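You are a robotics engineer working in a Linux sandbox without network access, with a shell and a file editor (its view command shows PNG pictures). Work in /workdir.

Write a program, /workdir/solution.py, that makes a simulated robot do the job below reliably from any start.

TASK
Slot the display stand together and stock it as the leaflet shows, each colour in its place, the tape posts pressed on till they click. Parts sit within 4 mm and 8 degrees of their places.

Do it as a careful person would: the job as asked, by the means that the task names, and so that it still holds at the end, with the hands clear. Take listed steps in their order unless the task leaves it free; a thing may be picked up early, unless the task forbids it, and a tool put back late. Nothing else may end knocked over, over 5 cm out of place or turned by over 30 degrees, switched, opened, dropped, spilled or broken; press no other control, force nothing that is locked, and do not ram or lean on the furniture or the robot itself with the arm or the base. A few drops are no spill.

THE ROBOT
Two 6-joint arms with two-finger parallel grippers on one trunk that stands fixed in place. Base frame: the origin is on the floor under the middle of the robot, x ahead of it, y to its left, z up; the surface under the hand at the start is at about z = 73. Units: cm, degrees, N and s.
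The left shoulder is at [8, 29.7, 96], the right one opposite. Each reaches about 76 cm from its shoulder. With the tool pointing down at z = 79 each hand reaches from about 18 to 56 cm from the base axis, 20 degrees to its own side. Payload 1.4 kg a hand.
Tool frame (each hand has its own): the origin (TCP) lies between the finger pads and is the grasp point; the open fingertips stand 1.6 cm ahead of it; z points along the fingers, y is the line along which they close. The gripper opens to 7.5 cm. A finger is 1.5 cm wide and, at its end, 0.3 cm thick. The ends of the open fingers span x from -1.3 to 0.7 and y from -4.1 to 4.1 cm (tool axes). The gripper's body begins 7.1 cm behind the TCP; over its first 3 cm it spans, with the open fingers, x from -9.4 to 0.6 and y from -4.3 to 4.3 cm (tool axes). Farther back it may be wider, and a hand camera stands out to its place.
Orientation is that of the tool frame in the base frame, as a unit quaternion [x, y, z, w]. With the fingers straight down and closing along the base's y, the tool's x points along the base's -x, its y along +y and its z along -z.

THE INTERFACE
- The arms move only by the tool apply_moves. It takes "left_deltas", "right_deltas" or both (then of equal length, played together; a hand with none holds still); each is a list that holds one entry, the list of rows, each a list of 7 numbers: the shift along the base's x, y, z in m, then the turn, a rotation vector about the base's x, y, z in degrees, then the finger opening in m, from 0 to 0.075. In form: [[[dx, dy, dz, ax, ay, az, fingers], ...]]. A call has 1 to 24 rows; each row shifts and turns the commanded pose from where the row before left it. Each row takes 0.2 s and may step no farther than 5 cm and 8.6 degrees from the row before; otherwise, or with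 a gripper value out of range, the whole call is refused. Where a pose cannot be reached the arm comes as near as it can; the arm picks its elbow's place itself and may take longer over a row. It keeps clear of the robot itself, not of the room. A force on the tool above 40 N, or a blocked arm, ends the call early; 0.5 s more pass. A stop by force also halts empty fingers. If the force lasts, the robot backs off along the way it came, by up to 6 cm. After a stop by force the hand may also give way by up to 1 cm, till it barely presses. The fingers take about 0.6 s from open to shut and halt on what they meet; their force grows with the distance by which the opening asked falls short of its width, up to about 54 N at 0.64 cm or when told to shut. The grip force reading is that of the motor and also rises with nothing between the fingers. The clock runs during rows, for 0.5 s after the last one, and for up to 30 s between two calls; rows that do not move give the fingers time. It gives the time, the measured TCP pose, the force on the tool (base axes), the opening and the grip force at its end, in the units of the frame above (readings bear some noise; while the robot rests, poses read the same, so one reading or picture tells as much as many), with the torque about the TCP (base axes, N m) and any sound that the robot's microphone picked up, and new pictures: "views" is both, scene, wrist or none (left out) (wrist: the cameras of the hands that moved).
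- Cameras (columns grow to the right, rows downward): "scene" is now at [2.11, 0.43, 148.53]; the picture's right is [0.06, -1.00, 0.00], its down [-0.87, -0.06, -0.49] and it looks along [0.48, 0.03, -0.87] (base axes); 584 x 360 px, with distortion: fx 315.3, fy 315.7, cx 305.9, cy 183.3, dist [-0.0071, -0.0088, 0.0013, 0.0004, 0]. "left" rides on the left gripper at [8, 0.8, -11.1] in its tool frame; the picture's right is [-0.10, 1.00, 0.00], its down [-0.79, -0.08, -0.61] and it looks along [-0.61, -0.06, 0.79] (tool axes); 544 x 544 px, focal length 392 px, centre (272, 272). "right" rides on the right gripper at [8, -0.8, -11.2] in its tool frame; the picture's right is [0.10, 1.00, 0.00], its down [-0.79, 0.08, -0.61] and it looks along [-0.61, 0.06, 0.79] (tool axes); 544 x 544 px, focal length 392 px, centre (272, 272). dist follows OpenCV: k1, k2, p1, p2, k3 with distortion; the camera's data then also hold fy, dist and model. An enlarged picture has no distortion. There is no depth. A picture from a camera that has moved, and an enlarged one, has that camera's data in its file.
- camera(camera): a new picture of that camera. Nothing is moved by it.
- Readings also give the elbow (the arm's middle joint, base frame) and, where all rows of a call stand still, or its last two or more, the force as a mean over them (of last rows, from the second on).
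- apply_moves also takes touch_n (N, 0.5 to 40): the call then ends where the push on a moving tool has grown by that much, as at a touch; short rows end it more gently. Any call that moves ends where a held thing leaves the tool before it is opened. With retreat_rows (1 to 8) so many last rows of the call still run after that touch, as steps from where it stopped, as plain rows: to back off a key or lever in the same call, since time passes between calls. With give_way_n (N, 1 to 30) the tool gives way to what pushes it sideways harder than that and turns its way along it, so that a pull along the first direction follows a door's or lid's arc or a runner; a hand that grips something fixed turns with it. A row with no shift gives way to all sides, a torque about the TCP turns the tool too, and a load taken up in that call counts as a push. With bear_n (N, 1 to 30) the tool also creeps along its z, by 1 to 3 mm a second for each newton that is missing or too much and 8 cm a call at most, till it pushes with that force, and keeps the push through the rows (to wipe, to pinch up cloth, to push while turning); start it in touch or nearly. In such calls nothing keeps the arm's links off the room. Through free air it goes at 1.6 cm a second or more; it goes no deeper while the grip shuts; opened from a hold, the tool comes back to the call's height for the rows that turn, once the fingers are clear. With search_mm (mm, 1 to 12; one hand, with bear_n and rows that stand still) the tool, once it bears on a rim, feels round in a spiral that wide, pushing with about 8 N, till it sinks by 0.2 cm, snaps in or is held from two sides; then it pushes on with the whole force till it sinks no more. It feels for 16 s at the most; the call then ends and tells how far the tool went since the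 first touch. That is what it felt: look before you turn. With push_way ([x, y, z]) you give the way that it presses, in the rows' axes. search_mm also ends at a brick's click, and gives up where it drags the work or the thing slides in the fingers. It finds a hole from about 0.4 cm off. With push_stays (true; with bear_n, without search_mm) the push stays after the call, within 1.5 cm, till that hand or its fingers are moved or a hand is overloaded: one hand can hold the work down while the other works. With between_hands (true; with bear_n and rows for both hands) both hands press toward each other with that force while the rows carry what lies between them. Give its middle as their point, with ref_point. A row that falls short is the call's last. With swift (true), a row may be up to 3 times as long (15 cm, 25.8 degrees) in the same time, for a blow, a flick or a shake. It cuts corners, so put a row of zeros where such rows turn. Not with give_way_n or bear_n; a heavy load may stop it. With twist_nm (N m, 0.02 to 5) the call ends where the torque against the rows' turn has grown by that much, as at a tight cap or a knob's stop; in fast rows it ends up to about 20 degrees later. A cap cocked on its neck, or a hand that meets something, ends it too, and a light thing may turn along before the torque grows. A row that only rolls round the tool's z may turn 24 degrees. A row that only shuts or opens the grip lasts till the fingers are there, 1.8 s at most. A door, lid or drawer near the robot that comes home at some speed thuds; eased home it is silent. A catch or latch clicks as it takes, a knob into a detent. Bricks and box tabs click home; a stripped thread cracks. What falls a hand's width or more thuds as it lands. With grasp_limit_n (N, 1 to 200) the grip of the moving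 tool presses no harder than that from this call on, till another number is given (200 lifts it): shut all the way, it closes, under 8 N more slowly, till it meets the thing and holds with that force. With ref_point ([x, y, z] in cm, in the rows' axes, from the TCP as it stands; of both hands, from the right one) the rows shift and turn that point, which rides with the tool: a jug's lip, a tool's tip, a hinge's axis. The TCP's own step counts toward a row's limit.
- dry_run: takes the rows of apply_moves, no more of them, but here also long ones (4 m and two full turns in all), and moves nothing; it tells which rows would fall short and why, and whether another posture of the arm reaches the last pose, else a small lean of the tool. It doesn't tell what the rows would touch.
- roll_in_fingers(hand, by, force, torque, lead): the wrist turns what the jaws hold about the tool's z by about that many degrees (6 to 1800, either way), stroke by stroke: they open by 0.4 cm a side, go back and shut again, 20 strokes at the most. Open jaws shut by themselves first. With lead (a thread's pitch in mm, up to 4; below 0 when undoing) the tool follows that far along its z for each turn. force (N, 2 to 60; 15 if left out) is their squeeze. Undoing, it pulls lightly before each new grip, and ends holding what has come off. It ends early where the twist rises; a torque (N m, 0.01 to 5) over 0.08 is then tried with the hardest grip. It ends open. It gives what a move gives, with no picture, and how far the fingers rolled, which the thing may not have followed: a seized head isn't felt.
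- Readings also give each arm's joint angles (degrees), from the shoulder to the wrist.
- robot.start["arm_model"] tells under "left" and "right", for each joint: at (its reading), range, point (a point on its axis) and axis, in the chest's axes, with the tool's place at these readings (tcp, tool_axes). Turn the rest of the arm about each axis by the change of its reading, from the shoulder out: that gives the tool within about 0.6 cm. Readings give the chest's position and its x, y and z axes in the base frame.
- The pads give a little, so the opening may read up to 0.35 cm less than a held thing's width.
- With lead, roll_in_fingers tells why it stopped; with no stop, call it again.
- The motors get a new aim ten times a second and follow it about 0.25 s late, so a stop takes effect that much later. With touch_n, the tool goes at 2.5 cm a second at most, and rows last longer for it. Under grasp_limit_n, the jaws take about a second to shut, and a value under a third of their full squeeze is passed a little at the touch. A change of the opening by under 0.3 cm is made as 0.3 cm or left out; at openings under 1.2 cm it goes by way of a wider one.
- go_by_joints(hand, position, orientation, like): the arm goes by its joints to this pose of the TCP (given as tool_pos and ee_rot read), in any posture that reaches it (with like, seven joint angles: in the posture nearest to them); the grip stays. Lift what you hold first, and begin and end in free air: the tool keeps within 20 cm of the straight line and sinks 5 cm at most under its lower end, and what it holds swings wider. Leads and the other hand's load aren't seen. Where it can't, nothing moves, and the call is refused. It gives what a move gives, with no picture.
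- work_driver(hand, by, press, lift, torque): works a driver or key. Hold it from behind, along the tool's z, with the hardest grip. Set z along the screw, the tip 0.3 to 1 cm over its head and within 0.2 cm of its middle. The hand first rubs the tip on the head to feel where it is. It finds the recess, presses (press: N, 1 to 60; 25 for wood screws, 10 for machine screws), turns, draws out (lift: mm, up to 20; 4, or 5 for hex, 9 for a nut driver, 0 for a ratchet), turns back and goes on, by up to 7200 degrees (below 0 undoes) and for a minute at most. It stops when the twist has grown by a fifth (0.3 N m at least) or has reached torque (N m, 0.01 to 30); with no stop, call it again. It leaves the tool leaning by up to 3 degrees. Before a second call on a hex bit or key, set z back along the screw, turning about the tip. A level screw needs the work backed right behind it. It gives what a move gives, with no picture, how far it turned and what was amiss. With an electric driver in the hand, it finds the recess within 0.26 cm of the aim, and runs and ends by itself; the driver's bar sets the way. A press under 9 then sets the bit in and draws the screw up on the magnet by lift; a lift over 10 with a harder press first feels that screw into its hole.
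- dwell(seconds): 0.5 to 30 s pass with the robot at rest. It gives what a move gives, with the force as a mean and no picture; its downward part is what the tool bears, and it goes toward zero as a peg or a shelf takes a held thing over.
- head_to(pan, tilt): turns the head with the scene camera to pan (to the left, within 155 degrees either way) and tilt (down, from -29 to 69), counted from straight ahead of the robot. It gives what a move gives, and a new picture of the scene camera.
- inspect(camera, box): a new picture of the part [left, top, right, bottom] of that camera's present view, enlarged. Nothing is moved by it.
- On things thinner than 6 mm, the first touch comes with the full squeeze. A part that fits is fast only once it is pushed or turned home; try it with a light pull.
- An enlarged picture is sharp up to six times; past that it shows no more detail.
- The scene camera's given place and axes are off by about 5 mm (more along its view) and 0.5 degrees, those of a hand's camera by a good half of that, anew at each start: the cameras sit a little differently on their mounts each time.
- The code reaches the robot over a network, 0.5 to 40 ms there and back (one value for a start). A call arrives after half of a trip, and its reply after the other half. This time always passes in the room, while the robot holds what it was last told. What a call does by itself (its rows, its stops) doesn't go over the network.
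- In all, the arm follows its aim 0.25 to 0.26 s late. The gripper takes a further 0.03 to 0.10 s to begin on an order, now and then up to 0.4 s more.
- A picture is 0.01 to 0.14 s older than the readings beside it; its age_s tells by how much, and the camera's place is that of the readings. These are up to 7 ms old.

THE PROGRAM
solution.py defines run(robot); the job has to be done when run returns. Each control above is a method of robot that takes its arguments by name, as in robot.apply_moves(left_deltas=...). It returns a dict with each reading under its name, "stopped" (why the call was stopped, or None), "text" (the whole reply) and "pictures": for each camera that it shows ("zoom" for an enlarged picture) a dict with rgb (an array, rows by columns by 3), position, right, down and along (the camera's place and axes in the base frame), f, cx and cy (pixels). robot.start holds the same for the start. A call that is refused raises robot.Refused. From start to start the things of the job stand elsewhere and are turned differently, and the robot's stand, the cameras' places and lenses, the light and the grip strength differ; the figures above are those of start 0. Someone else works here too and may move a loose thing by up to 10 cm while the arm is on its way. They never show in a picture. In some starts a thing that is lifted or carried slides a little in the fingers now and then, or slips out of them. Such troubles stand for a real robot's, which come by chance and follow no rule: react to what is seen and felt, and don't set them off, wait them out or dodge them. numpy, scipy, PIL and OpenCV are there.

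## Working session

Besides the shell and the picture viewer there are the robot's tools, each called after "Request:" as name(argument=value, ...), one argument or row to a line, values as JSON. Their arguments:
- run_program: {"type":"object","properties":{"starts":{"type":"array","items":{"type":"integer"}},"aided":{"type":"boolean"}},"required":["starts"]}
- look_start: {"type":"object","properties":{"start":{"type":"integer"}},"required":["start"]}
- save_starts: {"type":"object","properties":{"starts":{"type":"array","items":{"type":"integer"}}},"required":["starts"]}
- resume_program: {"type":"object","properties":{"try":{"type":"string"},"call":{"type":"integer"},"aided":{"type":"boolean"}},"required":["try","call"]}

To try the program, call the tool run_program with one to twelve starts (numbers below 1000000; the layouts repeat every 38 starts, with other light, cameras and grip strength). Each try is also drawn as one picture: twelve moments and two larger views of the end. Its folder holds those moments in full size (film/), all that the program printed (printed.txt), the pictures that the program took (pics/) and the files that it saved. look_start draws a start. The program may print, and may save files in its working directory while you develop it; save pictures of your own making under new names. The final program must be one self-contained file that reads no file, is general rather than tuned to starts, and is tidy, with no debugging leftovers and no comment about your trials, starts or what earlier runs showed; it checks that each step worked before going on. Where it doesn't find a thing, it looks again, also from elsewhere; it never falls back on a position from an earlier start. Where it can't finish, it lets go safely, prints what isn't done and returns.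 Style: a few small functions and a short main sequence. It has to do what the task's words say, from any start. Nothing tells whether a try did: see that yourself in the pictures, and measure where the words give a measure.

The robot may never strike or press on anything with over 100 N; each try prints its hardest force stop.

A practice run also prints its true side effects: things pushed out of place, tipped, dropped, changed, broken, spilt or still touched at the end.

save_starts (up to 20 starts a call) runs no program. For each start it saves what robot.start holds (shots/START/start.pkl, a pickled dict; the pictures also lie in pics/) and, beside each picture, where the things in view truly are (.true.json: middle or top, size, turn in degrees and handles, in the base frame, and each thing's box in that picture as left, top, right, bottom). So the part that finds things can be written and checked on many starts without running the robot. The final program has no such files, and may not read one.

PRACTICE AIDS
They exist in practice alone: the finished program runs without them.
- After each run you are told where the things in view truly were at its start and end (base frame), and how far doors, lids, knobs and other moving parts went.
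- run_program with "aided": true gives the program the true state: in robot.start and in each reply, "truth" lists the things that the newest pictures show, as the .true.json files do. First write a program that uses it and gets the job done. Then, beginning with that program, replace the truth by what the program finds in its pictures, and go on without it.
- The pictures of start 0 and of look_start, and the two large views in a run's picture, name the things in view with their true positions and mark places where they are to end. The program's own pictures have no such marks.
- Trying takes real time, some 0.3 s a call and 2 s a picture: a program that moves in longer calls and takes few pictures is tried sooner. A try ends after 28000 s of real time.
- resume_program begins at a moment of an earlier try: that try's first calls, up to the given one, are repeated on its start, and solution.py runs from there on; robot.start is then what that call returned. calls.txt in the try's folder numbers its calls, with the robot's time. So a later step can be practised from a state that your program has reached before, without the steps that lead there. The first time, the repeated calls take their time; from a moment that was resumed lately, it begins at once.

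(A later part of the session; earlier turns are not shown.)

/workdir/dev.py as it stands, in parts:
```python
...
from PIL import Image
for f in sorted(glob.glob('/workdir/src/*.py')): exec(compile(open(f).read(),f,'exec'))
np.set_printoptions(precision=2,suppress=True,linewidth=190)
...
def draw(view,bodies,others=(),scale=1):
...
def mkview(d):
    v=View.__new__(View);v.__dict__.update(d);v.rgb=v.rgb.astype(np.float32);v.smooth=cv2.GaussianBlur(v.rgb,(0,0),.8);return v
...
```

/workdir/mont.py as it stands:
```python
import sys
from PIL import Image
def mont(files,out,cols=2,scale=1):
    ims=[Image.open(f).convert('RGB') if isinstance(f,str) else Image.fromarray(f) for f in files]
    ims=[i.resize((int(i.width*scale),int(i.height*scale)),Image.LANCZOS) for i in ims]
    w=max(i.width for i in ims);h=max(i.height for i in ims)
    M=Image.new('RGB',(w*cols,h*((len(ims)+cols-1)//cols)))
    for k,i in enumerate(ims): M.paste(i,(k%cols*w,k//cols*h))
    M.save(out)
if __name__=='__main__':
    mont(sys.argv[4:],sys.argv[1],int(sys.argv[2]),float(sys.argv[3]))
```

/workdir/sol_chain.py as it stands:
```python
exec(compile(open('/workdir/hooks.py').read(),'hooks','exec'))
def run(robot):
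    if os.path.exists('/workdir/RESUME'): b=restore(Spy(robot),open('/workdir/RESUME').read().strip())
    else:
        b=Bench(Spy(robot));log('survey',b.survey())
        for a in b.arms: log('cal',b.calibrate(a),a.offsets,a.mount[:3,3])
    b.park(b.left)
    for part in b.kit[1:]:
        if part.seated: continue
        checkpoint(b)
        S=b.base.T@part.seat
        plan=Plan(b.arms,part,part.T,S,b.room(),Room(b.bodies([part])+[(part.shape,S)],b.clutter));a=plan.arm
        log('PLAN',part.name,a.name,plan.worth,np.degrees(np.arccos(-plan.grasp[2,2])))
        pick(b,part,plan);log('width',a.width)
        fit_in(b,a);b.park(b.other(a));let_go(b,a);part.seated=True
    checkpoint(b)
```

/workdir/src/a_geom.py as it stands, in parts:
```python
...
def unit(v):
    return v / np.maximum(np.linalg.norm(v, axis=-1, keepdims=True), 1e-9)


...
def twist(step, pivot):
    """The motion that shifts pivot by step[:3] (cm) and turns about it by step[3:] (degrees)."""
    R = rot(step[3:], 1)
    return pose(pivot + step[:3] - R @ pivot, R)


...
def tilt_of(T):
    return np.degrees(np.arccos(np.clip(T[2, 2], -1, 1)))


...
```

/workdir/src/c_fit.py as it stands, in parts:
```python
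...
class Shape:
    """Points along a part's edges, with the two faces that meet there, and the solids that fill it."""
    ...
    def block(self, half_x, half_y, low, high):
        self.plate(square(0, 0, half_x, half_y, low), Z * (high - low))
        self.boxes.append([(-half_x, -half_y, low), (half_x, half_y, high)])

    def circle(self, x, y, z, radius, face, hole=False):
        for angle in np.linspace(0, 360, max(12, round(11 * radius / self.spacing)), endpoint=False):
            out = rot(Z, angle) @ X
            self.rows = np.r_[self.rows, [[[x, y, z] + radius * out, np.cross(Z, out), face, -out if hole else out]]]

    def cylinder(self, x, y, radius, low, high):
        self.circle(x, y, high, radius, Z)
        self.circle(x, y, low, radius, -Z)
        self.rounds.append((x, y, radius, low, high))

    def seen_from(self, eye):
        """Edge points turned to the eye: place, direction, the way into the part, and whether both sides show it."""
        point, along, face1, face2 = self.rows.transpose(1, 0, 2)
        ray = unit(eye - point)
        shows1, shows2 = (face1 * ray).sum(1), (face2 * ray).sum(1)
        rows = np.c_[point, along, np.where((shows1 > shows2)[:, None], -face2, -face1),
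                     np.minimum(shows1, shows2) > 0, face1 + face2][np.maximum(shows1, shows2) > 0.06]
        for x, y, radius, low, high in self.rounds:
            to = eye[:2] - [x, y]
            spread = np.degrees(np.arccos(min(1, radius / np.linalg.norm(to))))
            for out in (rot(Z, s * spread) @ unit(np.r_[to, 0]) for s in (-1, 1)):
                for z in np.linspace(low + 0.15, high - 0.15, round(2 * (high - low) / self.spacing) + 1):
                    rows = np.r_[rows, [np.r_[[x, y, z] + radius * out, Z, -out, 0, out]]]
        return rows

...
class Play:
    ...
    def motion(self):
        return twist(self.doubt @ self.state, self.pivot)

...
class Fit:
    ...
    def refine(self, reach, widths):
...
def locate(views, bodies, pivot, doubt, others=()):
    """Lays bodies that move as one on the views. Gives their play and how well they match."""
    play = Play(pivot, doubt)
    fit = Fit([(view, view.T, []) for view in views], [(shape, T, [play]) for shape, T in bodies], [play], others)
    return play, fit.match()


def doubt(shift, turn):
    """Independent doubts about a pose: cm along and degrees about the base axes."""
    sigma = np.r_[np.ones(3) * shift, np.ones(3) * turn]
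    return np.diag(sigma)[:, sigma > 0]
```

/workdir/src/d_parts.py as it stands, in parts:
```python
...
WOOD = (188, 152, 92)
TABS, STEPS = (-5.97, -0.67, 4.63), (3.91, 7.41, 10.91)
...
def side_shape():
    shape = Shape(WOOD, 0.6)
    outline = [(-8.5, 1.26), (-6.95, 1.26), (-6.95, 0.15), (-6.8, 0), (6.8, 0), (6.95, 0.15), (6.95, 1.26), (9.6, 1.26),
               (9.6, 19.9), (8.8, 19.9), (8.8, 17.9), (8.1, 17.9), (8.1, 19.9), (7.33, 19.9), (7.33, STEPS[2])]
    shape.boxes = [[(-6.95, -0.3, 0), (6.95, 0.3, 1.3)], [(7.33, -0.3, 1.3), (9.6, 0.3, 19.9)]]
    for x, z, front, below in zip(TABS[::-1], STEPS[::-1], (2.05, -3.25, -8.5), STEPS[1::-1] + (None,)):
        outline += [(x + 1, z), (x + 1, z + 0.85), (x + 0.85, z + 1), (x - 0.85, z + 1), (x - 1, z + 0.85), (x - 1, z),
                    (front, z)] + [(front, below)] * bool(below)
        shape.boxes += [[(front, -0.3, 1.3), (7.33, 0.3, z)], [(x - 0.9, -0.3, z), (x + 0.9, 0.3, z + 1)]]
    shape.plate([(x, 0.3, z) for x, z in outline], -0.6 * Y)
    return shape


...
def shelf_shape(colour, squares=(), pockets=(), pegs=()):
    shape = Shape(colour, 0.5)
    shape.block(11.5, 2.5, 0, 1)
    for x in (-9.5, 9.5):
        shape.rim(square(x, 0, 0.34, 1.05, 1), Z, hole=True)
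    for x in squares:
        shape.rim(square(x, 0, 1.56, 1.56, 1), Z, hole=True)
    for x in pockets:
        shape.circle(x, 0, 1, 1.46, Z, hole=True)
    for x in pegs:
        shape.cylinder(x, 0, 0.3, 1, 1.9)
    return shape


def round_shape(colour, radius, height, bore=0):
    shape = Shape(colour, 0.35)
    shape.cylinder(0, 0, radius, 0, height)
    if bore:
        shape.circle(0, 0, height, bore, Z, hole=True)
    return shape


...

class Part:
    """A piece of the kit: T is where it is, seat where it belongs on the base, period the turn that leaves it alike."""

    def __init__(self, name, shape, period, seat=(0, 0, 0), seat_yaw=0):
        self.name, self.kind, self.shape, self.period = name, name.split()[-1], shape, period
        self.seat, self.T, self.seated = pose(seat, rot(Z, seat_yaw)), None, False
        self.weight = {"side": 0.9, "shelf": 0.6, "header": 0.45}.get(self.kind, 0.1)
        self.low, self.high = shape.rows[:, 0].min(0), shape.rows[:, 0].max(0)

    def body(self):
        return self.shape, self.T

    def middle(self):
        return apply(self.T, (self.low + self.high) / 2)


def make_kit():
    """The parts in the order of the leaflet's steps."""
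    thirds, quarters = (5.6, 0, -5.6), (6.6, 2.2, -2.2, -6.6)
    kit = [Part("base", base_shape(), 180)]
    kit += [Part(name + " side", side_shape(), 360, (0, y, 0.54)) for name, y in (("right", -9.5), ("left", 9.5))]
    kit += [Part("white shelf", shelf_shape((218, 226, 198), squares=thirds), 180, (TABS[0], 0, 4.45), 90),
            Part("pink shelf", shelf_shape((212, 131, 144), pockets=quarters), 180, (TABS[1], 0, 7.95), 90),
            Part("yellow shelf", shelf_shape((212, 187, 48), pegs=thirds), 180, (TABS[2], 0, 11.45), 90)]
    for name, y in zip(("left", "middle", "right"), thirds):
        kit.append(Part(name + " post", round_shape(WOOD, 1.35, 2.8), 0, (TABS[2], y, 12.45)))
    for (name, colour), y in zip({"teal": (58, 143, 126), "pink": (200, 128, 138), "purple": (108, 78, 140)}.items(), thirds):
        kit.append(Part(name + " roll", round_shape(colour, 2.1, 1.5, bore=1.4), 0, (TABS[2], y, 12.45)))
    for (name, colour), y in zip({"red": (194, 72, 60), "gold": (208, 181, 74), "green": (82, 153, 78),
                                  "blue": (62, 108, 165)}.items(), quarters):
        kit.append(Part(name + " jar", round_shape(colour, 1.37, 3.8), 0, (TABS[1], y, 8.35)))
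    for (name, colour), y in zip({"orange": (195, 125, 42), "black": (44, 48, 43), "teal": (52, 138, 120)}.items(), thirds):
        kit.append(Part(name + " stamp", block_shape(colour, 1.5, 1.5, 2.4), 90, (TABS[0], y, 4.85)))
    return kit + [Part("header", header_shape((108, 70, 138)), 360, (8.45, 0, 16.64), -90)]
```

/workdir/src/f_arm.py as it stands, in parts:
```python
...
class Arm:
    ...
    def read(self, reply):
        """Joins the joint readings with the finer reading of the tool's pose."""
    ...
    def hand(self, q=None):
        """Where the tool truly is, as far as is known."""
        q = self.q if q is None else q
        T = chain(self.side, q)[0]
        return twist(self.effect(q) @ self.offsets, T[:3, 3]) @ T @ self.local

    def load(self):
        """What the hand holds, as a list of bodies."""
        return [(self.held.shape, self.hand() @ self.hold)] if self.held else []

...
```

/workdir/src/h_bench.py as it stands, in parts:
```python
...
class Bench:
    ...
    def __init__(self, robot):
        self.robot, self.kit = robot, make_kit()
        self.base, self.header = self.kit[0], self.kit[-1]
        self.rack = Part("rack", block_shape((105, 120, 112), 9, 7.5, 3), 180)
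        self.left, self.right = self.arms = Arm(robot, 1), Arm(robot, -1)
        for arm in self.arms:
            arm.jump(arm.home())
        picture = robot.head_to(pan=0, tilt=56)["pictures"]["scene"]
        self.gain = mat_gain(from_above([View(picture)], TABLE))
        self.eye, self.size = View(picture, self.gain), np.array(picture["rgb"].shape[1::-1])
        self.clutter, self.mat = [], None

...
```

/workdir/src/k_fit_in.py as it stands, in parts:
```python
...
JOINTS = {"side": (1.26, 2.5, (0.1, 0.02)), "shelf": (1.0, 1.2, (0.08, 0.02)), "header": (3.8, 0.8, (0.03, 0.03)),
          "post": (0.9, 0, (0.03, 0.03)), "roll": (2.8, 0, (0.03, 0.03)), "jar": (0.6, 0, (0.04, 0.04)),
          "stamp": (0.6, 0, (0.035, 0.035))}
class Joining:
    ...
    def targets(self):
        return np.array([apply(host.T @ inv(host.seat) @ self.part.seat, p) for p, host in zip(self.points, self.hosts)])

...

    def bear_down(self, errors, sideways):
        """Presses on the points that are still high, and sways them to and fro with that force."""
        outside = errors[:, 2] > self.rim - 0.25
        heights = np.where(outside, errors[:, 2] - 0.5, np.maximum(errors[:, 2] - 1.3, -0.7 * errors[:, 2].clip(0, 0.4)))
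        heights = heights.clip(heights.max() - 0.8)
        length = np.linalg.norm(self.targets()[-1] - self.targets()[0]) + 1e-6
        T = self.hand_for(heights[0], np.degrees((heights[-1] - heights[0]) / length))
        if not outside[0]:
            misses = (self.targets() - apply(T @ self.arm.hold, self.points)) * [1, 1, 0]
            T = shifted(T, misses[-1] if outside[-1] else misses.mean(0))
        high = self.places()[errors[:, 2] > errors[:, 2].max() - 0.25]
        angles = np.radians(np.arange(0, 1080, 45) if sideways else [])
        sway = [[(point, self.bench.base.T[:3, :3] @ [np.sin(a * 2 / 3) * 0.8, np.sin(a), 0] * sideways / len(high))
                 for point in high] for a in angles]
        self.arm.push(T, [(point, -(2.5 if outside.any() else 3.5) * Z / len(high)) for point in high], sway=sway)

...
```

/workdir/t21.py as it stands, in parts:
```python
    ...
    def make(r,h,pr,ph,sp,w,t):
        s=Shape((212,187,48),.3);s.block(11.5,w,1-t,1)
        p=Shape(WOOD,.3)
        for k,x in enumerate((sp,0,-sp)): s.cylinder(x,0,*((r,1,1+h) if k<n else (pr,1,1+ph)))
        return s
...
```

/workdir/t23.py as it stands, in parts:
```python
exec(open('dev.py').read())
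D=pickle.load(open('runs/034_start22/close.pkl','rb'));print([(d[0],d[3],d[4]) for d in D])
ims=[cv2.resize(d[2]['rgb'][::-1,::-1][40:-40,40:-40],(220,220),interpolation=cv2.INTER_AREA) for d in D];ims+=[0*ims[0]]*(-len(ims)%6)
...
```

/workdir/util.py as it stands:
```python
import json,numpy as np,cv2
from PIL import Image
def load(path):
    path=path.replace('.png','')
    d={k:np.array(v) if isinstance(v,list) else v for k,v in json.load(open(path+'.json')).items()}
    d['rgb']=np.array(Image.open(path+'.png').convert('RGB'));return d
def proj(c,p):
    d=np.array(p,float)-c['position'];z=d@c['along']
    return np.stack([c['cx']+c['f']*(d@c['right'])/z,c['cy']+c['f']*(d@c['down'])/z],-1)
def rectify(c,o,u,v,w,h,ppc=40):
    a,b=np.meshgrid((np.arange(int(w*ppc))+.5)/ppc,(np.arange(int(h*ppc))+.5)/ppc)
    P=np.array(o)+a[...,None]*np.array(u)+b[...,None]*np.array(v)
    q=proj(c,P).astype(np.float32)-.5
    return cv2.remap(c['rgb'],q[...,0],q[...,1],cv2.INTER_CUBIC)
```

View /tmp/a.png

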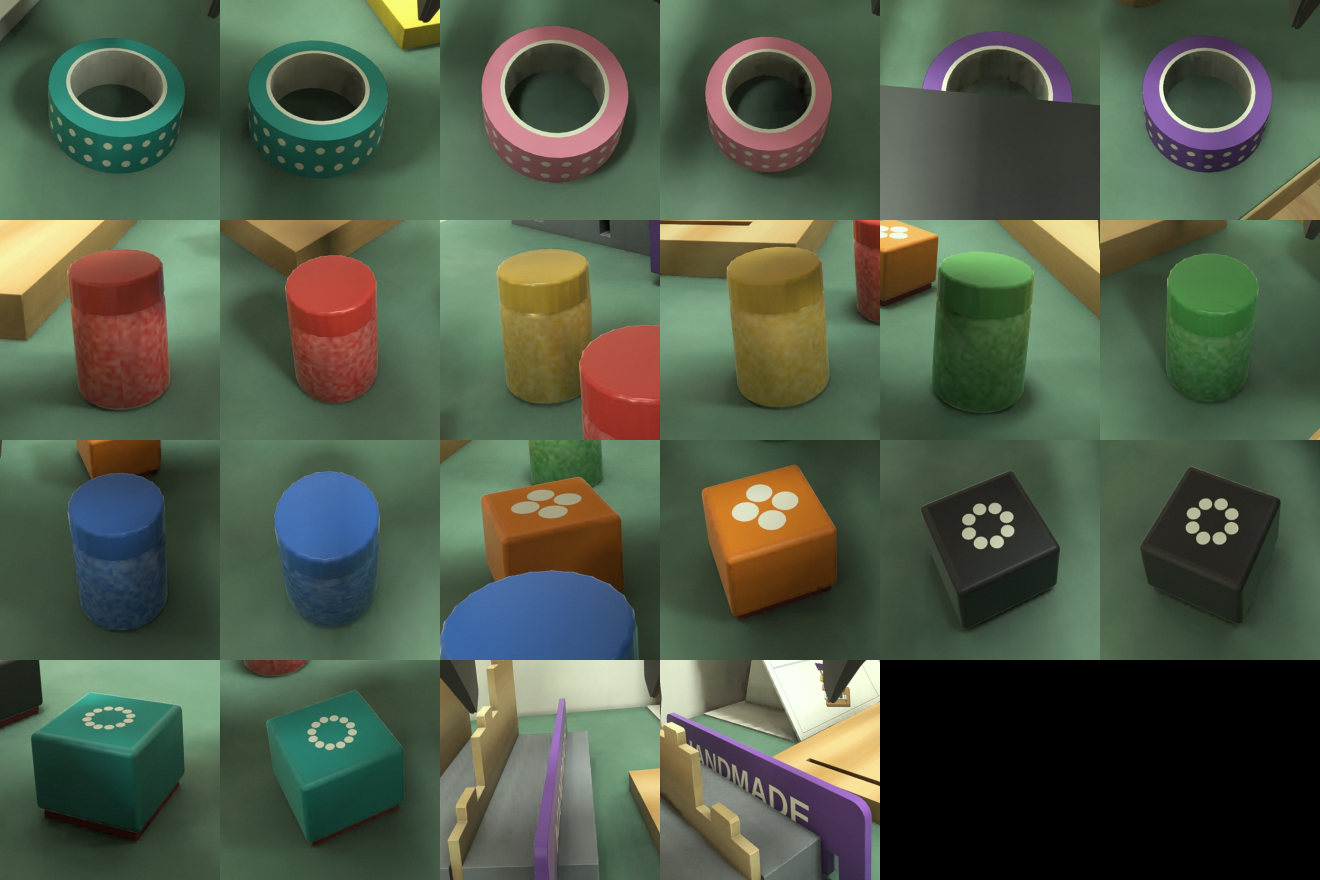

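```bash
cd /workdir; python3 - <<'E'
def sub(p,a,b):
    s=open(p).read();assert a in s,(p,a);open(p,'w').write(s.replace(a,b))
s=open('src/c_fit.py').read()
old=s[s.index('    def circle(self'):s.index('    def seen_from')]
s=s.replace(old,'''    def lathe(self, x, profile):
        """A turned form round an upright axis; the profile's (radius, z) run with the solid on their left."""
        profile = np.array(profile, float)
        faces = unit(np.diff(profile, axis=0)[:, ::-1] * [1, -1])
        for (radius, z), face1, face2 in zip(profile[1:], faces, faces[1:]):
            for angle in np.linspace(0, 360, max(12, round(11 * radius / self.spacing)), endpoint=False):
                plane = np.array([rot(Z, angle) @ X, Z])
                row = [x * X + (radius, z) @ plane, np.cross(Z, plane[0]), face1 @ plane, face2 @ plane]
                self.rows = np.r_[self.rows, [row]]
        self.rounds += [(x, 0, a[0], a[1], b[1]) for a, b in zip(profile, profile[1:]) if a[0] == b[0] and a[1] < b[1]]

''')
open('src/c_fit.py','w').write(s)
E
cat > t24.py <<'E'
exec(open('dev.py').read().replace("for f in sorted(glob.glob('/workdir/src/*.py'))","for f in sorted(glob.glob('/workdir/src/*.py'))"))
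D=pickle.load(open('runs/034_start22/close.pkl','rb'))
col={'teal roll':(58,143,126),'pink roll':(200,128,138),'purple roll':(108,78,140),'red jar':(194,72,60),'gold jar':(208,181,74),'green jar':(82,153,78),'blue jar':(62,108,165),'orange stamp':(195,125,42),'black stamp':(44,48,43),'teal stamp':(52,138,120),'header':(108,70,138)}
ims=[]
def go(name,make,p0):
    ds=[d for d in D if d[0]==name];vs=[mkview(d[2]) for d in ds]
    if name=='purple roll': vs=vs[1:]
    sh=make(**p0);T=locate(vs,[(sh,ds[0][1])],ds[0][1][:3,3],doubt([.3,.3,.1],[0,0,5 if 'stamp' in name else 0]))[0].motion()@ds[0][1]
    print(name,end=' ');sh,Ts=refine(make,p0,[(vs,T)]);print('   z',Ts[0][2,3].round(2),'tilt',tilt_of(Ts[0]).round(1))
    ims.append(cv2.resize(draw(vs[0],[(sh,Ts[0])])[::-1,::-1][40:-40,40:-40],(330,330),interpolation=cv2.INTER_AREA))
for n in col:
    def roll(r,h,c):
        s=Shape(col[n],.2);s.lathe(0,[(c,0),(r,0),(r,h),(c,h),(c,0)]);return s
    def jar(r,rl,z,h):
        s=Shape(col[n],.2);s.lathe(0,[(0,0),(r,0),(r,z)]);s.lathe(0,[(0,z),(rl,z),(rl,h),(0,h)]);return s
    def stamp(a,f,z,h):
        s=Shape(col[n],.2);s.block(a,a,z,h);s.block(f,f,0,z);return s
    if 'roll' in n: go(n,roll,dict(r=2.1,h=1.5,c=1.55))
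    if 'jar' in n: go(n,jar,dict(r=1.4,rl=1.35,z=2.9,h=3.8))
    if 'stamp' in n: go(n,stamp,dict(a=1.47,f=1.35,z=.25,h=2.4))
Image.fromarray(np.vstack([np.hstack([ims[i] for i in r]) for r in((0,1,3,4),(5,7,8,9))])).save('/tmp/a.png')
E
python3 t24.py
```

```text
teal roll r=2.105(0.001) h=1.514(0.004) c=1.563(0.002) rms 1.0121408 565
   z 72.95 tilt 0.1
pink roll r=2.086(0.001) h=1.494(0.007) c=1.548(0.001) rms 0.7121702 552
   z 73.23 tilt 0.1
purple roll r=2.085(0.100) h=1.517(0.073) c=1.552(0.075) rms 0.3649216 276
   z 73.17 tilt 0.3
red jar r=1.357(0.002) rl=1.352(0.002) z=2.772(0.006) h=3.692(0.005) rms 1.0920993 436
   z 73.07 tilt 0.8
gold jar r=1.393(0.001) rl=1.384(0.002) z=2.786(0.004) h=3.649(0.003) rms 0.7032691 446
   z 73.14 tilt 0.4
green jar r=1.396(0.001) rl=1.361(0.001) z=2.804(0.005) h=3.697(0.004) rms 0.95453155 440
   z 72.99 tilt 0.9
blue jar r=1.380(0.002) rl=1.357(0.001) z=2.823(0.015) h=3.704(0.015) rms 0.8144322 437
   z 73.19 tilt 0.1
orange stamp a=1.547(0.001) f=1.488(0.006) z=0.243(0.012) h=2.276(0.012) rms 1.1925869 464
   z 72.74 tilt 1.4
black stamp a=1.480(0.001) f=1.222(0.026) z=0.484(0.061) h=2.586(0.063) rms 0.80639774 396
   z 72.9 tilt 1.9
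teal stamp a=1.477(0.001) f=1.456(0.003) z=0.030(0.006) h=2.057(0.006) rms 0.94612503 536
   z 73.31 tilt 2.3
```

View /tmp/a.png

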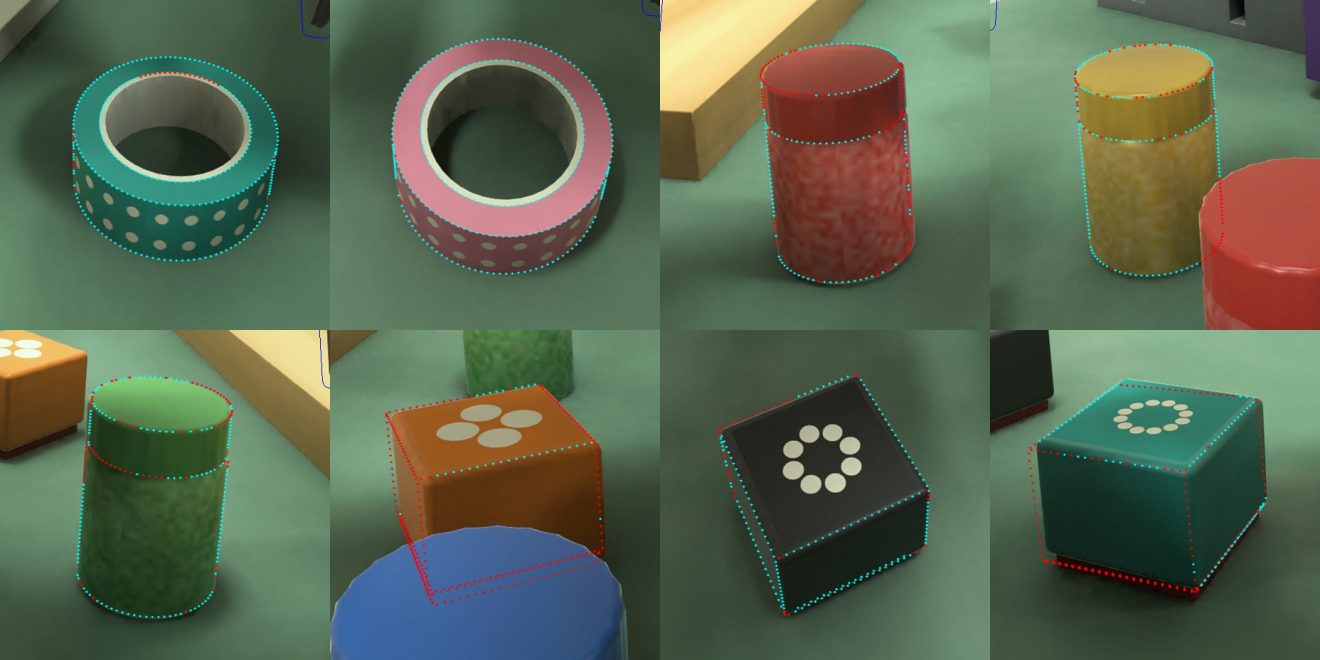

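```bash
cd /workdir; python3 -c "
import json
d=json.load(open('shots/22/pics/000_scene.true.json'))
for t in d['things']: print(t['name'],t.get('size'))" | sort -u; cat > t25.py <<'E'
exec(open('t24.py').read().split('ims=[]')[0])
ims=[]
for n in('teal stamp','black stamp','orange stamp'):
    def stamp(z,h):
        s=Shape(col[n],.15);s.block(1.46,1.46,z,h);return s
    ds=[d for d in D if d[0]==n][n[0]=='o':];sets=[]
    for d in ds:
        v=mkview(d[2]);sets.append(([v],locate([v],[(stamp(.34,2.36),d[1])],d[1][:3,3],doubt([.3,.3,.3],[.5,.5,5]))[0].motion()@d[1]))
    sh,Ts=refine(stamp,dict(z=.34,h=2.36),sets,sd=.05);print([T[2,3].round(2) for T in Ts])
    ims+=[cv2.resize(draw(vs[0],[(sh,T)])[::-1,::-1][70:-70,70:-70],(300,300),interpolation=cv2.INTER_AREA) for (vs,_),T in zip(sets,Ts)]
Image.fromarray(np.hstack(ims)).save('/tmp/a.png')
d=[d for d in D if d[0]=='pink roll'][0];v=mkview(d[2])
def roll(b):
    s=Shape((225,225,200),.2);s.lathe(0,[(1.55,1.5),(b,1.5),(b,0)]);p=Shape(col['pink roll'],.2);p.lathe(0,[(0,0),(2.1,0),(2.1,1.5),(1.55,1.5),(1.55,0)]);s.rows=np.r_[s.rows,p.rows];s.rounds=[];return s
T=locate([v],[(roll(1.42),d[1])],d[1][:3,3],doubt([.3,.3,.3],0))[0].motion()@d[1]
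refine(roll,dict(b=1.42),[([v],T)])
E
python3 t25.py
```

```text
flower stamp [3.0, 3.0, 2.4]
glitter jar [2.8, 2.8, 3.8]
header sign [23.0, 0.6, 5.6]
stand base [24.0, 20.0, 1.8]
stand shelf [23.0, 5.0, 1.0]
stand shelf [23.0, 5.0, 2.0]
stepped side [0.6, 18.1, 19.9]
washi tape roll [4.2, 4.2, 1.5]
z=0.368(0.035) h=2.332(0.035) rms 0.7388933 468
[np.float64(73.07), np.float64(73.03)]
z=0.383(0.036) h=2.317(0.036) rms 0.67290586 462
[np.float64(73.35), np.float64(73.2)]
z=0.395(0.035) h=2.305(0.035) rms 0.57296824 231
[np.float64(73.28)]
b=1.430(0.001) rms 0.34538165 324
```

View /tmp/a.png

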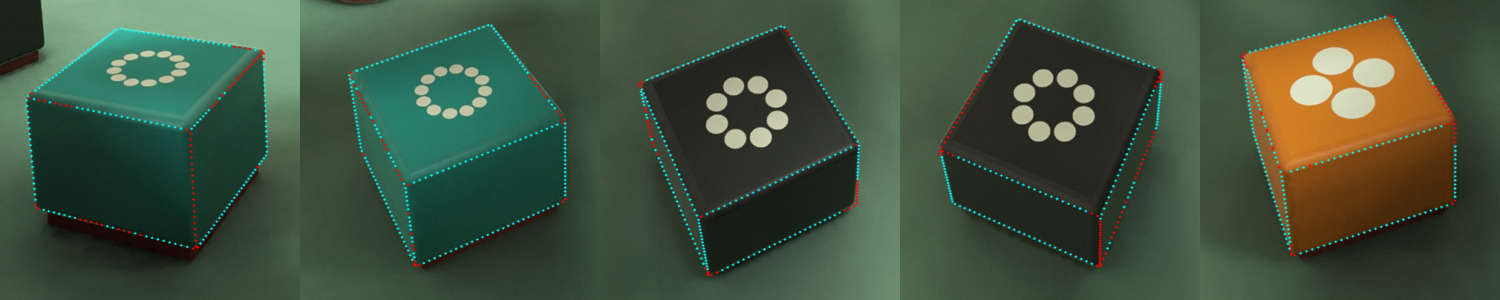

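```bash
cd /workdir
python3 - <<'E'
def sub(p,a,b):
    s=open(p).read();assert a in s,(p,a);open(p,'w').write(s.replace(a,b))
s=open('src/d_parts.py').read()
s=s.replace('''(9.6, 1.26),
               (9.6, 19.9), (8.8, 19.9), (8.8, 17.9), (8.1, 17.9), (8.1, 19.9), (7.33, 19.9), (7.33, STEPS[2])]''','''(9.62, 1.26),
               (9.62, 19.9), (8.84, 19.9), (8.84, 17.9), (8.16, 17.9), (8.16, 19.9), (7.37, 19.9), (7.37, STEPS[2])]''')
s=s.replace("[(7.33, -0.3, 1.3), (9.6, 0.3, 19.9)]]","[(7.37, -0.3, 1.3), (9.62, 0.3, 19.9)]]").replace("(7.33, 0.3, z)","(7.37, 0.3, z)")
s=s.replace("        shape.circle(x, 0, 1, 1.46, Z, hole=True)\n","        shape.lathe(x, [(2, 1), (1.46, 1), (1.46, 0.4)])\n")
s=s.replace("        shape.cylinder(x, 0, 0.3, 1, 1.9)\n","        shape.lathe(x, [(0, 1), (0.3, 1), (0.3, 1.93), (0, 1.93)])\n")
old=s[s.index('def round_shape'):s.index('class Part')]
s=s.replace(old,'''def round_shape(colour, *profiles):
    shape = Shape(colour, 0.35)
    for profile in profiles:
        shape.lathe(0, profile)
    return shape


def block_shape(colour, half_x, half_y, low, high):
    shape = Shape(colour, 0.35 if half_x < 2 else 1.0)
    shape.block(half_x, half_y, low, high)
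    return shape


POST = [[(0, 0), (1.38, 0), (1.38, 2.6), (1.18, 2.8), (0, 2.8)]]
ROLL = [[(1.55, 0), (2.1, 0), (2.1, 1.5), (1.55, 1.5), (1.55, 0)]]
JAR = [[(0, 0.03), (1.385, 0.03), (1.385, 2.8)], [(0, 2.8), (1.36, 2.8), (1.36, 3.73), (0, 3.73)]]


''')
s=s.replace("round_shape(WOOD, 1.35, 2.8)","round_shape(WOOD, *POST)").replace("round_shape(colour, 2.1, 1.5, bore=1.4)","round_shape(colour, *ROLL)").replace("round_shape(colour, 1.37, 3.8)","round_shape(colour, *JAR)").replace("block_shape(colour, 1.5, 1.5, 2.4)","block_shape(colour, 1.46, 1.46, 0.38, 2.33)").replace("(8.45, 0, 16.64)","(8.5, 0, 16.64)")
open('src/d_parts.py','w').write(s)
sub('src/h_bench.py','9, 7.5, 3)','9, 7.5, 0, 3)');sub('hooks.py','9, 7.5, 3)','9, 7.5, 0, 3)')
s=open('src/k_fit_in.py').read()
s=s.replace('"post": (0.9, 0,','"post": (1.0, 0,')
old=s[s.index('    def bear_down(self'):s.index('        high = self.places()[errors')]
s=s.replace(old,'''    def bear_down(self, errors, sideways):
        """Presses on the points that are still high, and sways them to and fro with that force."""
        places, heights = self.places(), errors[:, 2]
        outside = heights > self.rim - 0.15
        drops = np.where(outside, (heights > self.rim + 0.12) * (heights - self.rim + 0.4), (1.3 * heights).clip(0, 1.3))
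        goals = self.targets() + np.outer((heights - drops).clip((heights - drops).max() - 0.8), Z)
        turn = np.degrees(np.cross(unit(places[-1] - places[0]), unit(goals[-1] - goals[0])))
        led = [np.nonzero(outside)[0][0]] if outside.any() else slice(None)
        T = twist(np.r_[(goals - places)[led].mean(0), turn], places[led].mean(0)) @ self.arm.hand()
''')
s=s.replace("        high = self.places()[errors[:, 2] > errors[:, 2].max() - 0.25]\n","        high = places[heights > heights.max() - 0.25]\n")
s=s.replace("-(2.5 if outside.any() else 3.5) * Z","-2.5 * Z")
open('src/k_fit_in.py','w').write(s)
E
cp sol_chain.py solution.py; echo /workdir/runs/033_start22/ck341.pkl > RESUME; python3 -c "exec(open('dev.py').read());make_kit()"
```

```text
(no output)
```

Request:
resume_program(
  try="033_start22",
  call=341,
)

```text
start 22: the program crashed; ended at 708 s after 69 calls; force stops 0; side effects: fs post2 is still touched; picture: runs/035_start22/film.png
truly, at the start (base frame, cm): stand base middle [46.5, 4.5, 73.9], turned -90.0 degrees; stepped side middle [55.7, 32.4, 83.5], turned -96.0 degrees; stepped side middle [55.2, 27.4, 83.5], turned -96.0 degrees; header sign middle [54.2, 22.5, 76.4], turned -6.0 degrees; stand shelf middle [46.2, -21.0, 73.5], turned 0.0 degrees; stand shelf middle [46.0, -28.7, 73.5], turned -4.0 degrees; stand shelf middle [44.9, -13.0, 74.0], turned 2.0 degrees; washi tape roll middle [29.4, -18.5, 73.7], turned 8.0 degrees; flower stamp middle [28.7, 5.8, 74.2], turned -146.0 degrees; washi tape roll middle [25.7, -33.5, 73.7], turned -145.0 degrees; flower stamp middle [25.9, 32.2, 74.2], turned 21.0 degrees; washi tape roll middle [23.4, -8.3, 73.7], turned 138.0 degrees; flower stamp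 middle [27.9, 24.8, 74.2], turned 130.0 degrees; glitter jar middle [32.3, 18.3, 74.9], turned -28.0 degrees; glitter jar middle [35.2, 23.4, 74.9], turned 103.0 degrees; glitter jar middle [30.5, -1.7, 74.9], turned -176.0 degrees
truly, at the end (base frame, cm): stand base middle [46.5, 4.5, 73.9], turned -90.0 degrees; stepped side middle [47.0, 14.0, 83.5], turned -90.0 degrees; stepped side middle [47.0, -5.0, 83.5], turned -90.0 degrees; header sign middle [54.2, 22.5, 76.4], turned -5.0 degrees; stand shelf middle [40.5, 4.5, 78.0], turned 90.0 degrees; stand shelf middle [45.8, 4.5, 81.5], turned 90.0 degrees; stand shelf middle [51.1, 4.3, 87.3], turned -91.0 degrees; washi tape roll middle [29.4, -18.5, 73.7], turned 8.0 degrees; flower stamp middle [28.7, 5.8, 74.2], turned -146.0 degrees; washi tape roll middle [25.7, -33.5, 73.7], turned -145.0 degrees; flower stamp middle [25.9, 32.2, 74.2], turned 21.0 degrees; washi tape roll middle [23.4, -8.3, 73.7], turned 138.0 degrees; flower stamp middle [27.9, 24.8, 74.2], turned 130.0 degrees; glitter jar middle [32.3, 18.3, 74.9], turned -28.0 degrees; glitter jar middle [35.2, 23.4, 74.9], turned 103.0 degrees; glitter jar middle [30.5, -1.7, 74.9], turned -176.0 degrees
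Traceback (most recent call last):
  File "solution.py", line 15, in run
    fit_in(b,a);b.park(b.other(a));let_go(b,a);part.seated=True
    ~~~~~~^^^^^
  File "hooks", line 38, in g
  File "/workdir/src/k_fit_in.py", line 164, in fit_in
    if joining.work_in():
       ~~~~~~~~~~~~~~~^^
  File "/workdir/src/k_fit_in.py", line 139, in work_in
    errors, sideways = self.gauge(), 0.0
                       ~~~~~~~~~~^^
  File "hooks", line 54, in g
  File "/workdir/src/k_fit_in.py", line 94, in gauge
    raise Trouble(f"can't see the {part.name} over the stand")
<run_path>.Trouble: can't see the right post over the stand
```

```bash
cd /workdir && ls && wc -l src/*.py && cat lg.sh && ./lg.sh runs/035_start22 | head -80
```

```text
KEEP
RESUME
__pycache__
build.py
dev.py
hooks.py
kin.py
kin0.py
lg.sh
mont.py
o1.txt
old_arm_test.py
pics
plot.py
pr.py
runs
shots
sol_chain.py
sol_fit1.py
solution.py
src
start0
summ.py
t1.py
t10.py
t11.py
t12.py
t13.py
t14.py
t15.py
t16.py
t17.py
t18.py
t19.py
t2.py
t20.py
t21.py
t22.py
t23.py
t24.py
t25.py
t3.py
t4.py
t5.py
t6.py
t7.py
t8.py
t9.py
util.py
   61 src/a_geom.py
  281 src/c_fit.py
   55 src/d_kin.py
  104 src/d_parts.py
   74 src/e_survey.py
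  246 src/f_arm.py
  103 src/g_room.py
  134 src/h_bench.py
  113 src/i_plan.py
   49 src/j_pick.py
  166 src/k_fit_in.py
 1386 total
#!/bin/bash
# usage: lg.sh rundir [from-pattern]
sed -n "/${2:-PLAN}/,\$p" $1/log.txt | grep -v -E '  fit[0-9]|route' | sed -E 's/^\[([0-9]+) [0-9]+s\]/\1/' | tr -s ' ' | cut -c1-${3:-170}
344 PLAN right post right 0.4618034960878683 35.0
344 > pick right post
354 width 2.62
354 > fit_in right
360 < gauge 2 #3 m0.90 [[0.18, -0.93, 2.58]] rot [-0.9 0.35 -0.07] yellow shelf[-0.04 0.11]
363 < aim 2 [[-0.01, -0.03, 1.33]]
365 < gauge 2 #4 m0.89 [[-0.04, 0.07, 1.34]] rot [-0.3 -0.05 0.26] yellow shelf[-0.06 0.07]
377 < aim 12 [[0.12, 0.03, 1.46]]
380 < gauge 2 #5 m0.90 [[0.03, -0.03, 0.81]] rot [-0.38 0.52 0.02] yellow shelf[-0.01 0.11]
381 SOUND heard: snap
381 < bear_down 1 F=0.0 [[-0.09, 0.07, -0.04]]
383 < gauge 2 #6 m0.91 [[-0.0, 0.01, 0.01]] rot [-0.03 0.57 0.19] yellow shelf[0.04 0.11]
389 STOP apply_moves stopped in row 5 (right hand): the arm was blocked; the commanded pose is now the measured one
392 < aim 2 [[-0.11, -0.25, 0.51]]
394 < gauge 2 #7 m0.91 [[-0.0, 0.02, 0.02]] rot [-0.8 0.8 -0.04] yellow shelf[-0.32 -0.7 ]
407 < aim 13 [[0.02, 0.03, 1.51]]
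410 ! fit_in Trouble can't see the right post over the stand
```

```bash
cd /workdir && cat src/k_fit_in.py
```

```text
# ---------------------------------------------------------------- fitting a part in its place

def watching_pose(bench, watcher, target, facing):
    """Where the free hand's camera sees the target well, as nearly as may be along the azimuth facing."""
    room, options = bench.room_for(watcher), []
    for azimuth, slope, distance in itertools.product(range(-90, 91, 10), (42, 52, 62), (23, 27, 31, 36)):
        R = pointing(azimuth, slope - 17)
        eye = target - distance * pointing(azimuth, slope)[:, 2]
        cost = abs(azimuth - facing) / 25 + abs(slope - 52) / 20 + distance / 8
        options.append((cost, pose(eye - R @ watcher.mount[:3, 3], R)))
    for cost, T in sorted(options, key=lambda option: option[0]):
        q, spare = joints_for(watcher.side, T)
        if spare > 6 and room.clearance(watcher.side, q, 7.5) > 3.5:
            return T
    raise Trouble("no place to watch from")


def mates(bench, part):
    """The points at which a part joins the stand, each with the part that takes it."""
    right, left, white, pink, yellow = bench.kit[1:6]
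    if part.kind == "side":
        return [(-6.8 * X, bench.base), (6.8 * X, bench.base)]
    if part.kind in ("shelf", "header"):
        return [(apply(inv(part.seat), side.seat[:3, 3]) * X, side) for side in (right, left)]
    if part.kind == "roll":
        return [(0 * X, bench.parts("post")[bench.parts("roll").index(part)])]
    return [(0 * X, {"post": yellow, "jar": pink, "stamp": white}[part.kind])]


def stand_in_play(bench):
    """The stand's parts as bodies for a fit, each with the plays that its joints leave it."""
    bodies, axes = {}, np.kron(np.eye(2), bench.base.T[:3, :3])
    for part in bench.parts("base", "side", "shelf", "post"):
        if part.seated:
            T, plays = bench.base.T @ part.seat, []
            if part.kind == "side":
                plays = [Play(apply(T, 0.6 * Z), axes @ doubt([0.06, 0.03, 0.02], [2, 0, 0.15]), part.T @ inv(T))]
            if part.kind == "shelf":
                sigma = doubt([0.07, 0.04 * part.seat[2, 3], 0.04], [0.15, 0.4, 0.3])
                plays = [Play(T[:3, 3], axes @ sigma, part.T @ inv(T))]
            if part.kind == "post":
                plays = bodies[bench.kit[5]][2]
            bodies[part] = (part.shape, T, plays)
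    return bodies


# for each kind: the height over its seat at which it meets the stand, the tilt that lets its first point lead, and
# how closely that point has to be aimed along and across the base
JOINTS = {"side": (1.26, 2.5, (0.1, 0.02)), "shelf": (1.0, 1.2, (0.08, 0.02)), "header": (3.8, 0.8, (0.03, 0.03)),
          "post": (1.0, 0, (0.03, 0.03)), "roll": (2.8, 0, (0.03, 0.03)), "jar": (0.6, 0, (0.04, 0.04)),
          "stamp": (0.6, 0, (0.035, 0.035))}


class Joining:
    """Works the held part into its seat, by what the two hand cameras show."""

    def __init__(self, bench, arm):
        self.bench, self.arm, self.part = bench, arm, arm.held
        self.points, self.hosts = zip(*mates(bench, self.part)[::-arm.side if self.part.kind != "side" else 1])
        self.rim, self.tilt, self.within = JOINTS[self.part.kind]

    def targets(self):
        return np.array([apply(host.T @ inv(host.seat) @ self.part.seat, p) for p, host in zip(self.points, self.hosts)])

    def places(self):
        return apply(self.arm.hand() @ self.arm.hold, self.points)

    def hand_for(self, height, tilt=0.0):
        """The hand's pose with the first point that high over its seat, and the other one raised by tilt."""
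        T, targets = self.bench.base.T @ self.part.seat, self.targets()
        T = shifted(T, targets[0] - apply(T, self.points[0]))
        axis = unit(np.cross(targets[-1] - targets[0], Z))
        return twist(np.r_[height * Z, tilt * axis], targets[0]) @ T @ inv(self.arm.hold)

    def gauge(self):
        """Measures how far each point is from its seat."""
        arm, part, cameras, views = self.arm, self.part, (self.bench.other(self.arm), self.arm), []
        for camera in cameras:
            views.append(camera.view(self.targets() + corners([-4] * 3, [4] * 3) if part.kind in SMALL else None))
            arm.mask(views[-1])
        read = [camera.hand() @ inv(camera.local) for camera in cameras]
        for scale in (1, 3):
            stand = stand_in_play(self.bench)
            hands = [Play(T[:3, 3], camera.doubt(0.2 * scale), camera.hand() @ inv(T)) for camera, T in zip(cameras, read)]
            sigma = doubt(np.array([0.15, 0.05, 0.15]) * scale, np.array([0.5, 1.5, 0.5]) * scale)
            hold = Play(read[1][:3, 3], np.kron(np.eye(2), read[1][:3, :3]) @ sigma)
            joints = [plays[0] for host, (_, _, plays) in stand.items() if host.kind in ("side", "shelf")]
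            fit = Fit([(view, T @ camera.mount, [hand]) for view, T, camera, hand in zip(views, read, cameras, hands)],
                      [(part.shape, read[1] @ arm.hold, [hold, hands[1]])] + list(stand.values()),
                      [hands[0], *joints, hands[1], hold], [other.body() for other in self.bench.placed() if other not in stand])
            if min(fit.match(0), fit.match(*range(1, len(stand) + 1))) > 0.55:
                break
        else:
            raise Trouble(f"can't see the {part.name} over the stand")
        for camera, T, hand in zip(cameras, read, hands):
            camera.local = inv(T) @ hand.motion() @ T
        for host, (_, T, plays) in stand.items():
            host.T = moved(T, plays)
        arm.hold = inv(read[1]) @ hold.motion() @ read[1] @ arm.hold
        return self.places() - self.targets()

    def aim(self, offset, tries=16):
        """Brings the first point to rest just over the rim, where a dip leads it to its seat, shifted by offset."""
        def miss():
            error = self.places()[0] - self.targets()[0] - offset
            error += (error[2] - self.rim) * self.arm.dip_line(self.places()[0])[0]
            return np.linalg.norm((error @ self.bench.base.T[:3, :2]) / self.within)

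        way = self.arm.dip_line(self.places()[0])[0]
        self.arm.poise(shifted(self.hand_for(self.rim, self.tilt), offset - 0.45 * way), miss, tries)

    def bear_down(self, errors, sideways):
        """Presses on the points that are still high, and sways them to and fro with that force."""
        places, heights = self.places(), errors[:, 2]
        outside = heights > self.rim - 0.15
        drops = np.where(outside, (heights > self.rim + 0.12) * (heights - self.rim + 0.4), (1.3 * heights).clip(0, 1.3))
        goals = self.targets() + np.outer((heights - drops).clip((heights - drops).max() - 0.8), Z)
        turn = np.degrees(np.cross(unit(places[-1] - places[0]), unit(goals[-1] - goals[0])))
        led = [np.nonzero(outside)[0][0]] if outside.any() else slice(None)
        T = twist(np.r_[(goals - places)[led].mean(0), turn], places[led].mean(0)) @ self.arm.hand()
        high = places[heights > heights.max() - 0.25]
        angles = np.radians(np.arange(0, 1080, 45) if sideways else [])
        sway = [[(point, self.bench.base.T[:3, :3] @ [np.sin(a * 2 / 3) * 0.8, np.sin(a), 0] * sideways / len(high))
                 for point in high] for a in angles]
        self.arm.push(T, [(point, -2.5 * Z / len(high)) for point in high], sway=sway)

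    def press_till_click(self):
        for force in range(7, 35, 3):
            with contextlib.suppress(Trouble):
                self.arm.push(self.arm.hand(), [(self.places()[0], -force * Z)])
            if "snap" in self.arm.text or "click" in self.arm.text:
                return True
            if not self.arm.synced:
                break
        return False

    def work_in(self):
        """Bears down for as long as the part sinks, and sways it where it sticks."""
        errors, sideways = self.gauge(), 0.0
        while sideways < 2.7 and np.linalg.norm(errors[:, :2], axis=1).min() < 0.45:
            self.bear_down(errors, sideways)
            before, errors = errors, self.gauge()
            if self.part.kind == "post" and errors[0, 2] < self.rim - 0.2:
                return self.press_till_click()
            if errors[:, 2].max() < (0.3 if sideways else 0.18):
                return True
            sideways = 0.0 if errors[:, 2].sum() < before[:, 2].sum() - 0.25 else max(1.4, sideways + 0.6)
        return False


def fit_in(bench, arm):
    part, joining, watcher = arm.held, Joining(bench, arm), bench.other(arm)
    bench.travel(arm, joining.hand_for(joining.rim + 2))
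    facing = -70 * watcher.side if part.kind == "side" else -(60 if part.kind in SMALL else 15) * watcher.side
    bench.travel(watcher, watching_pose(bench, watcher, joining.targets().mean(0) + joining.rim * Z, facing))
    joining.gauge()
    for attempt in range(6):
        offset = RNG.normal(size=3) * [1, 1, 0] * 0.02 * attempt
        arm.go(joining.hand_for(joining.rim + 1, joining.tilt), 0.4, learn=False)
        joining.aim(offset, 2)
        joining.gauge()
        joining.aim(offset)
        arm.dip(joining.places()[0], joining.places()[0, 2] - joining.targets()[0, 2] - joining.rim + 0.5)
        if joining.work_in():
            return
    raise Trouble(f"the {part.name} won't go in")
```

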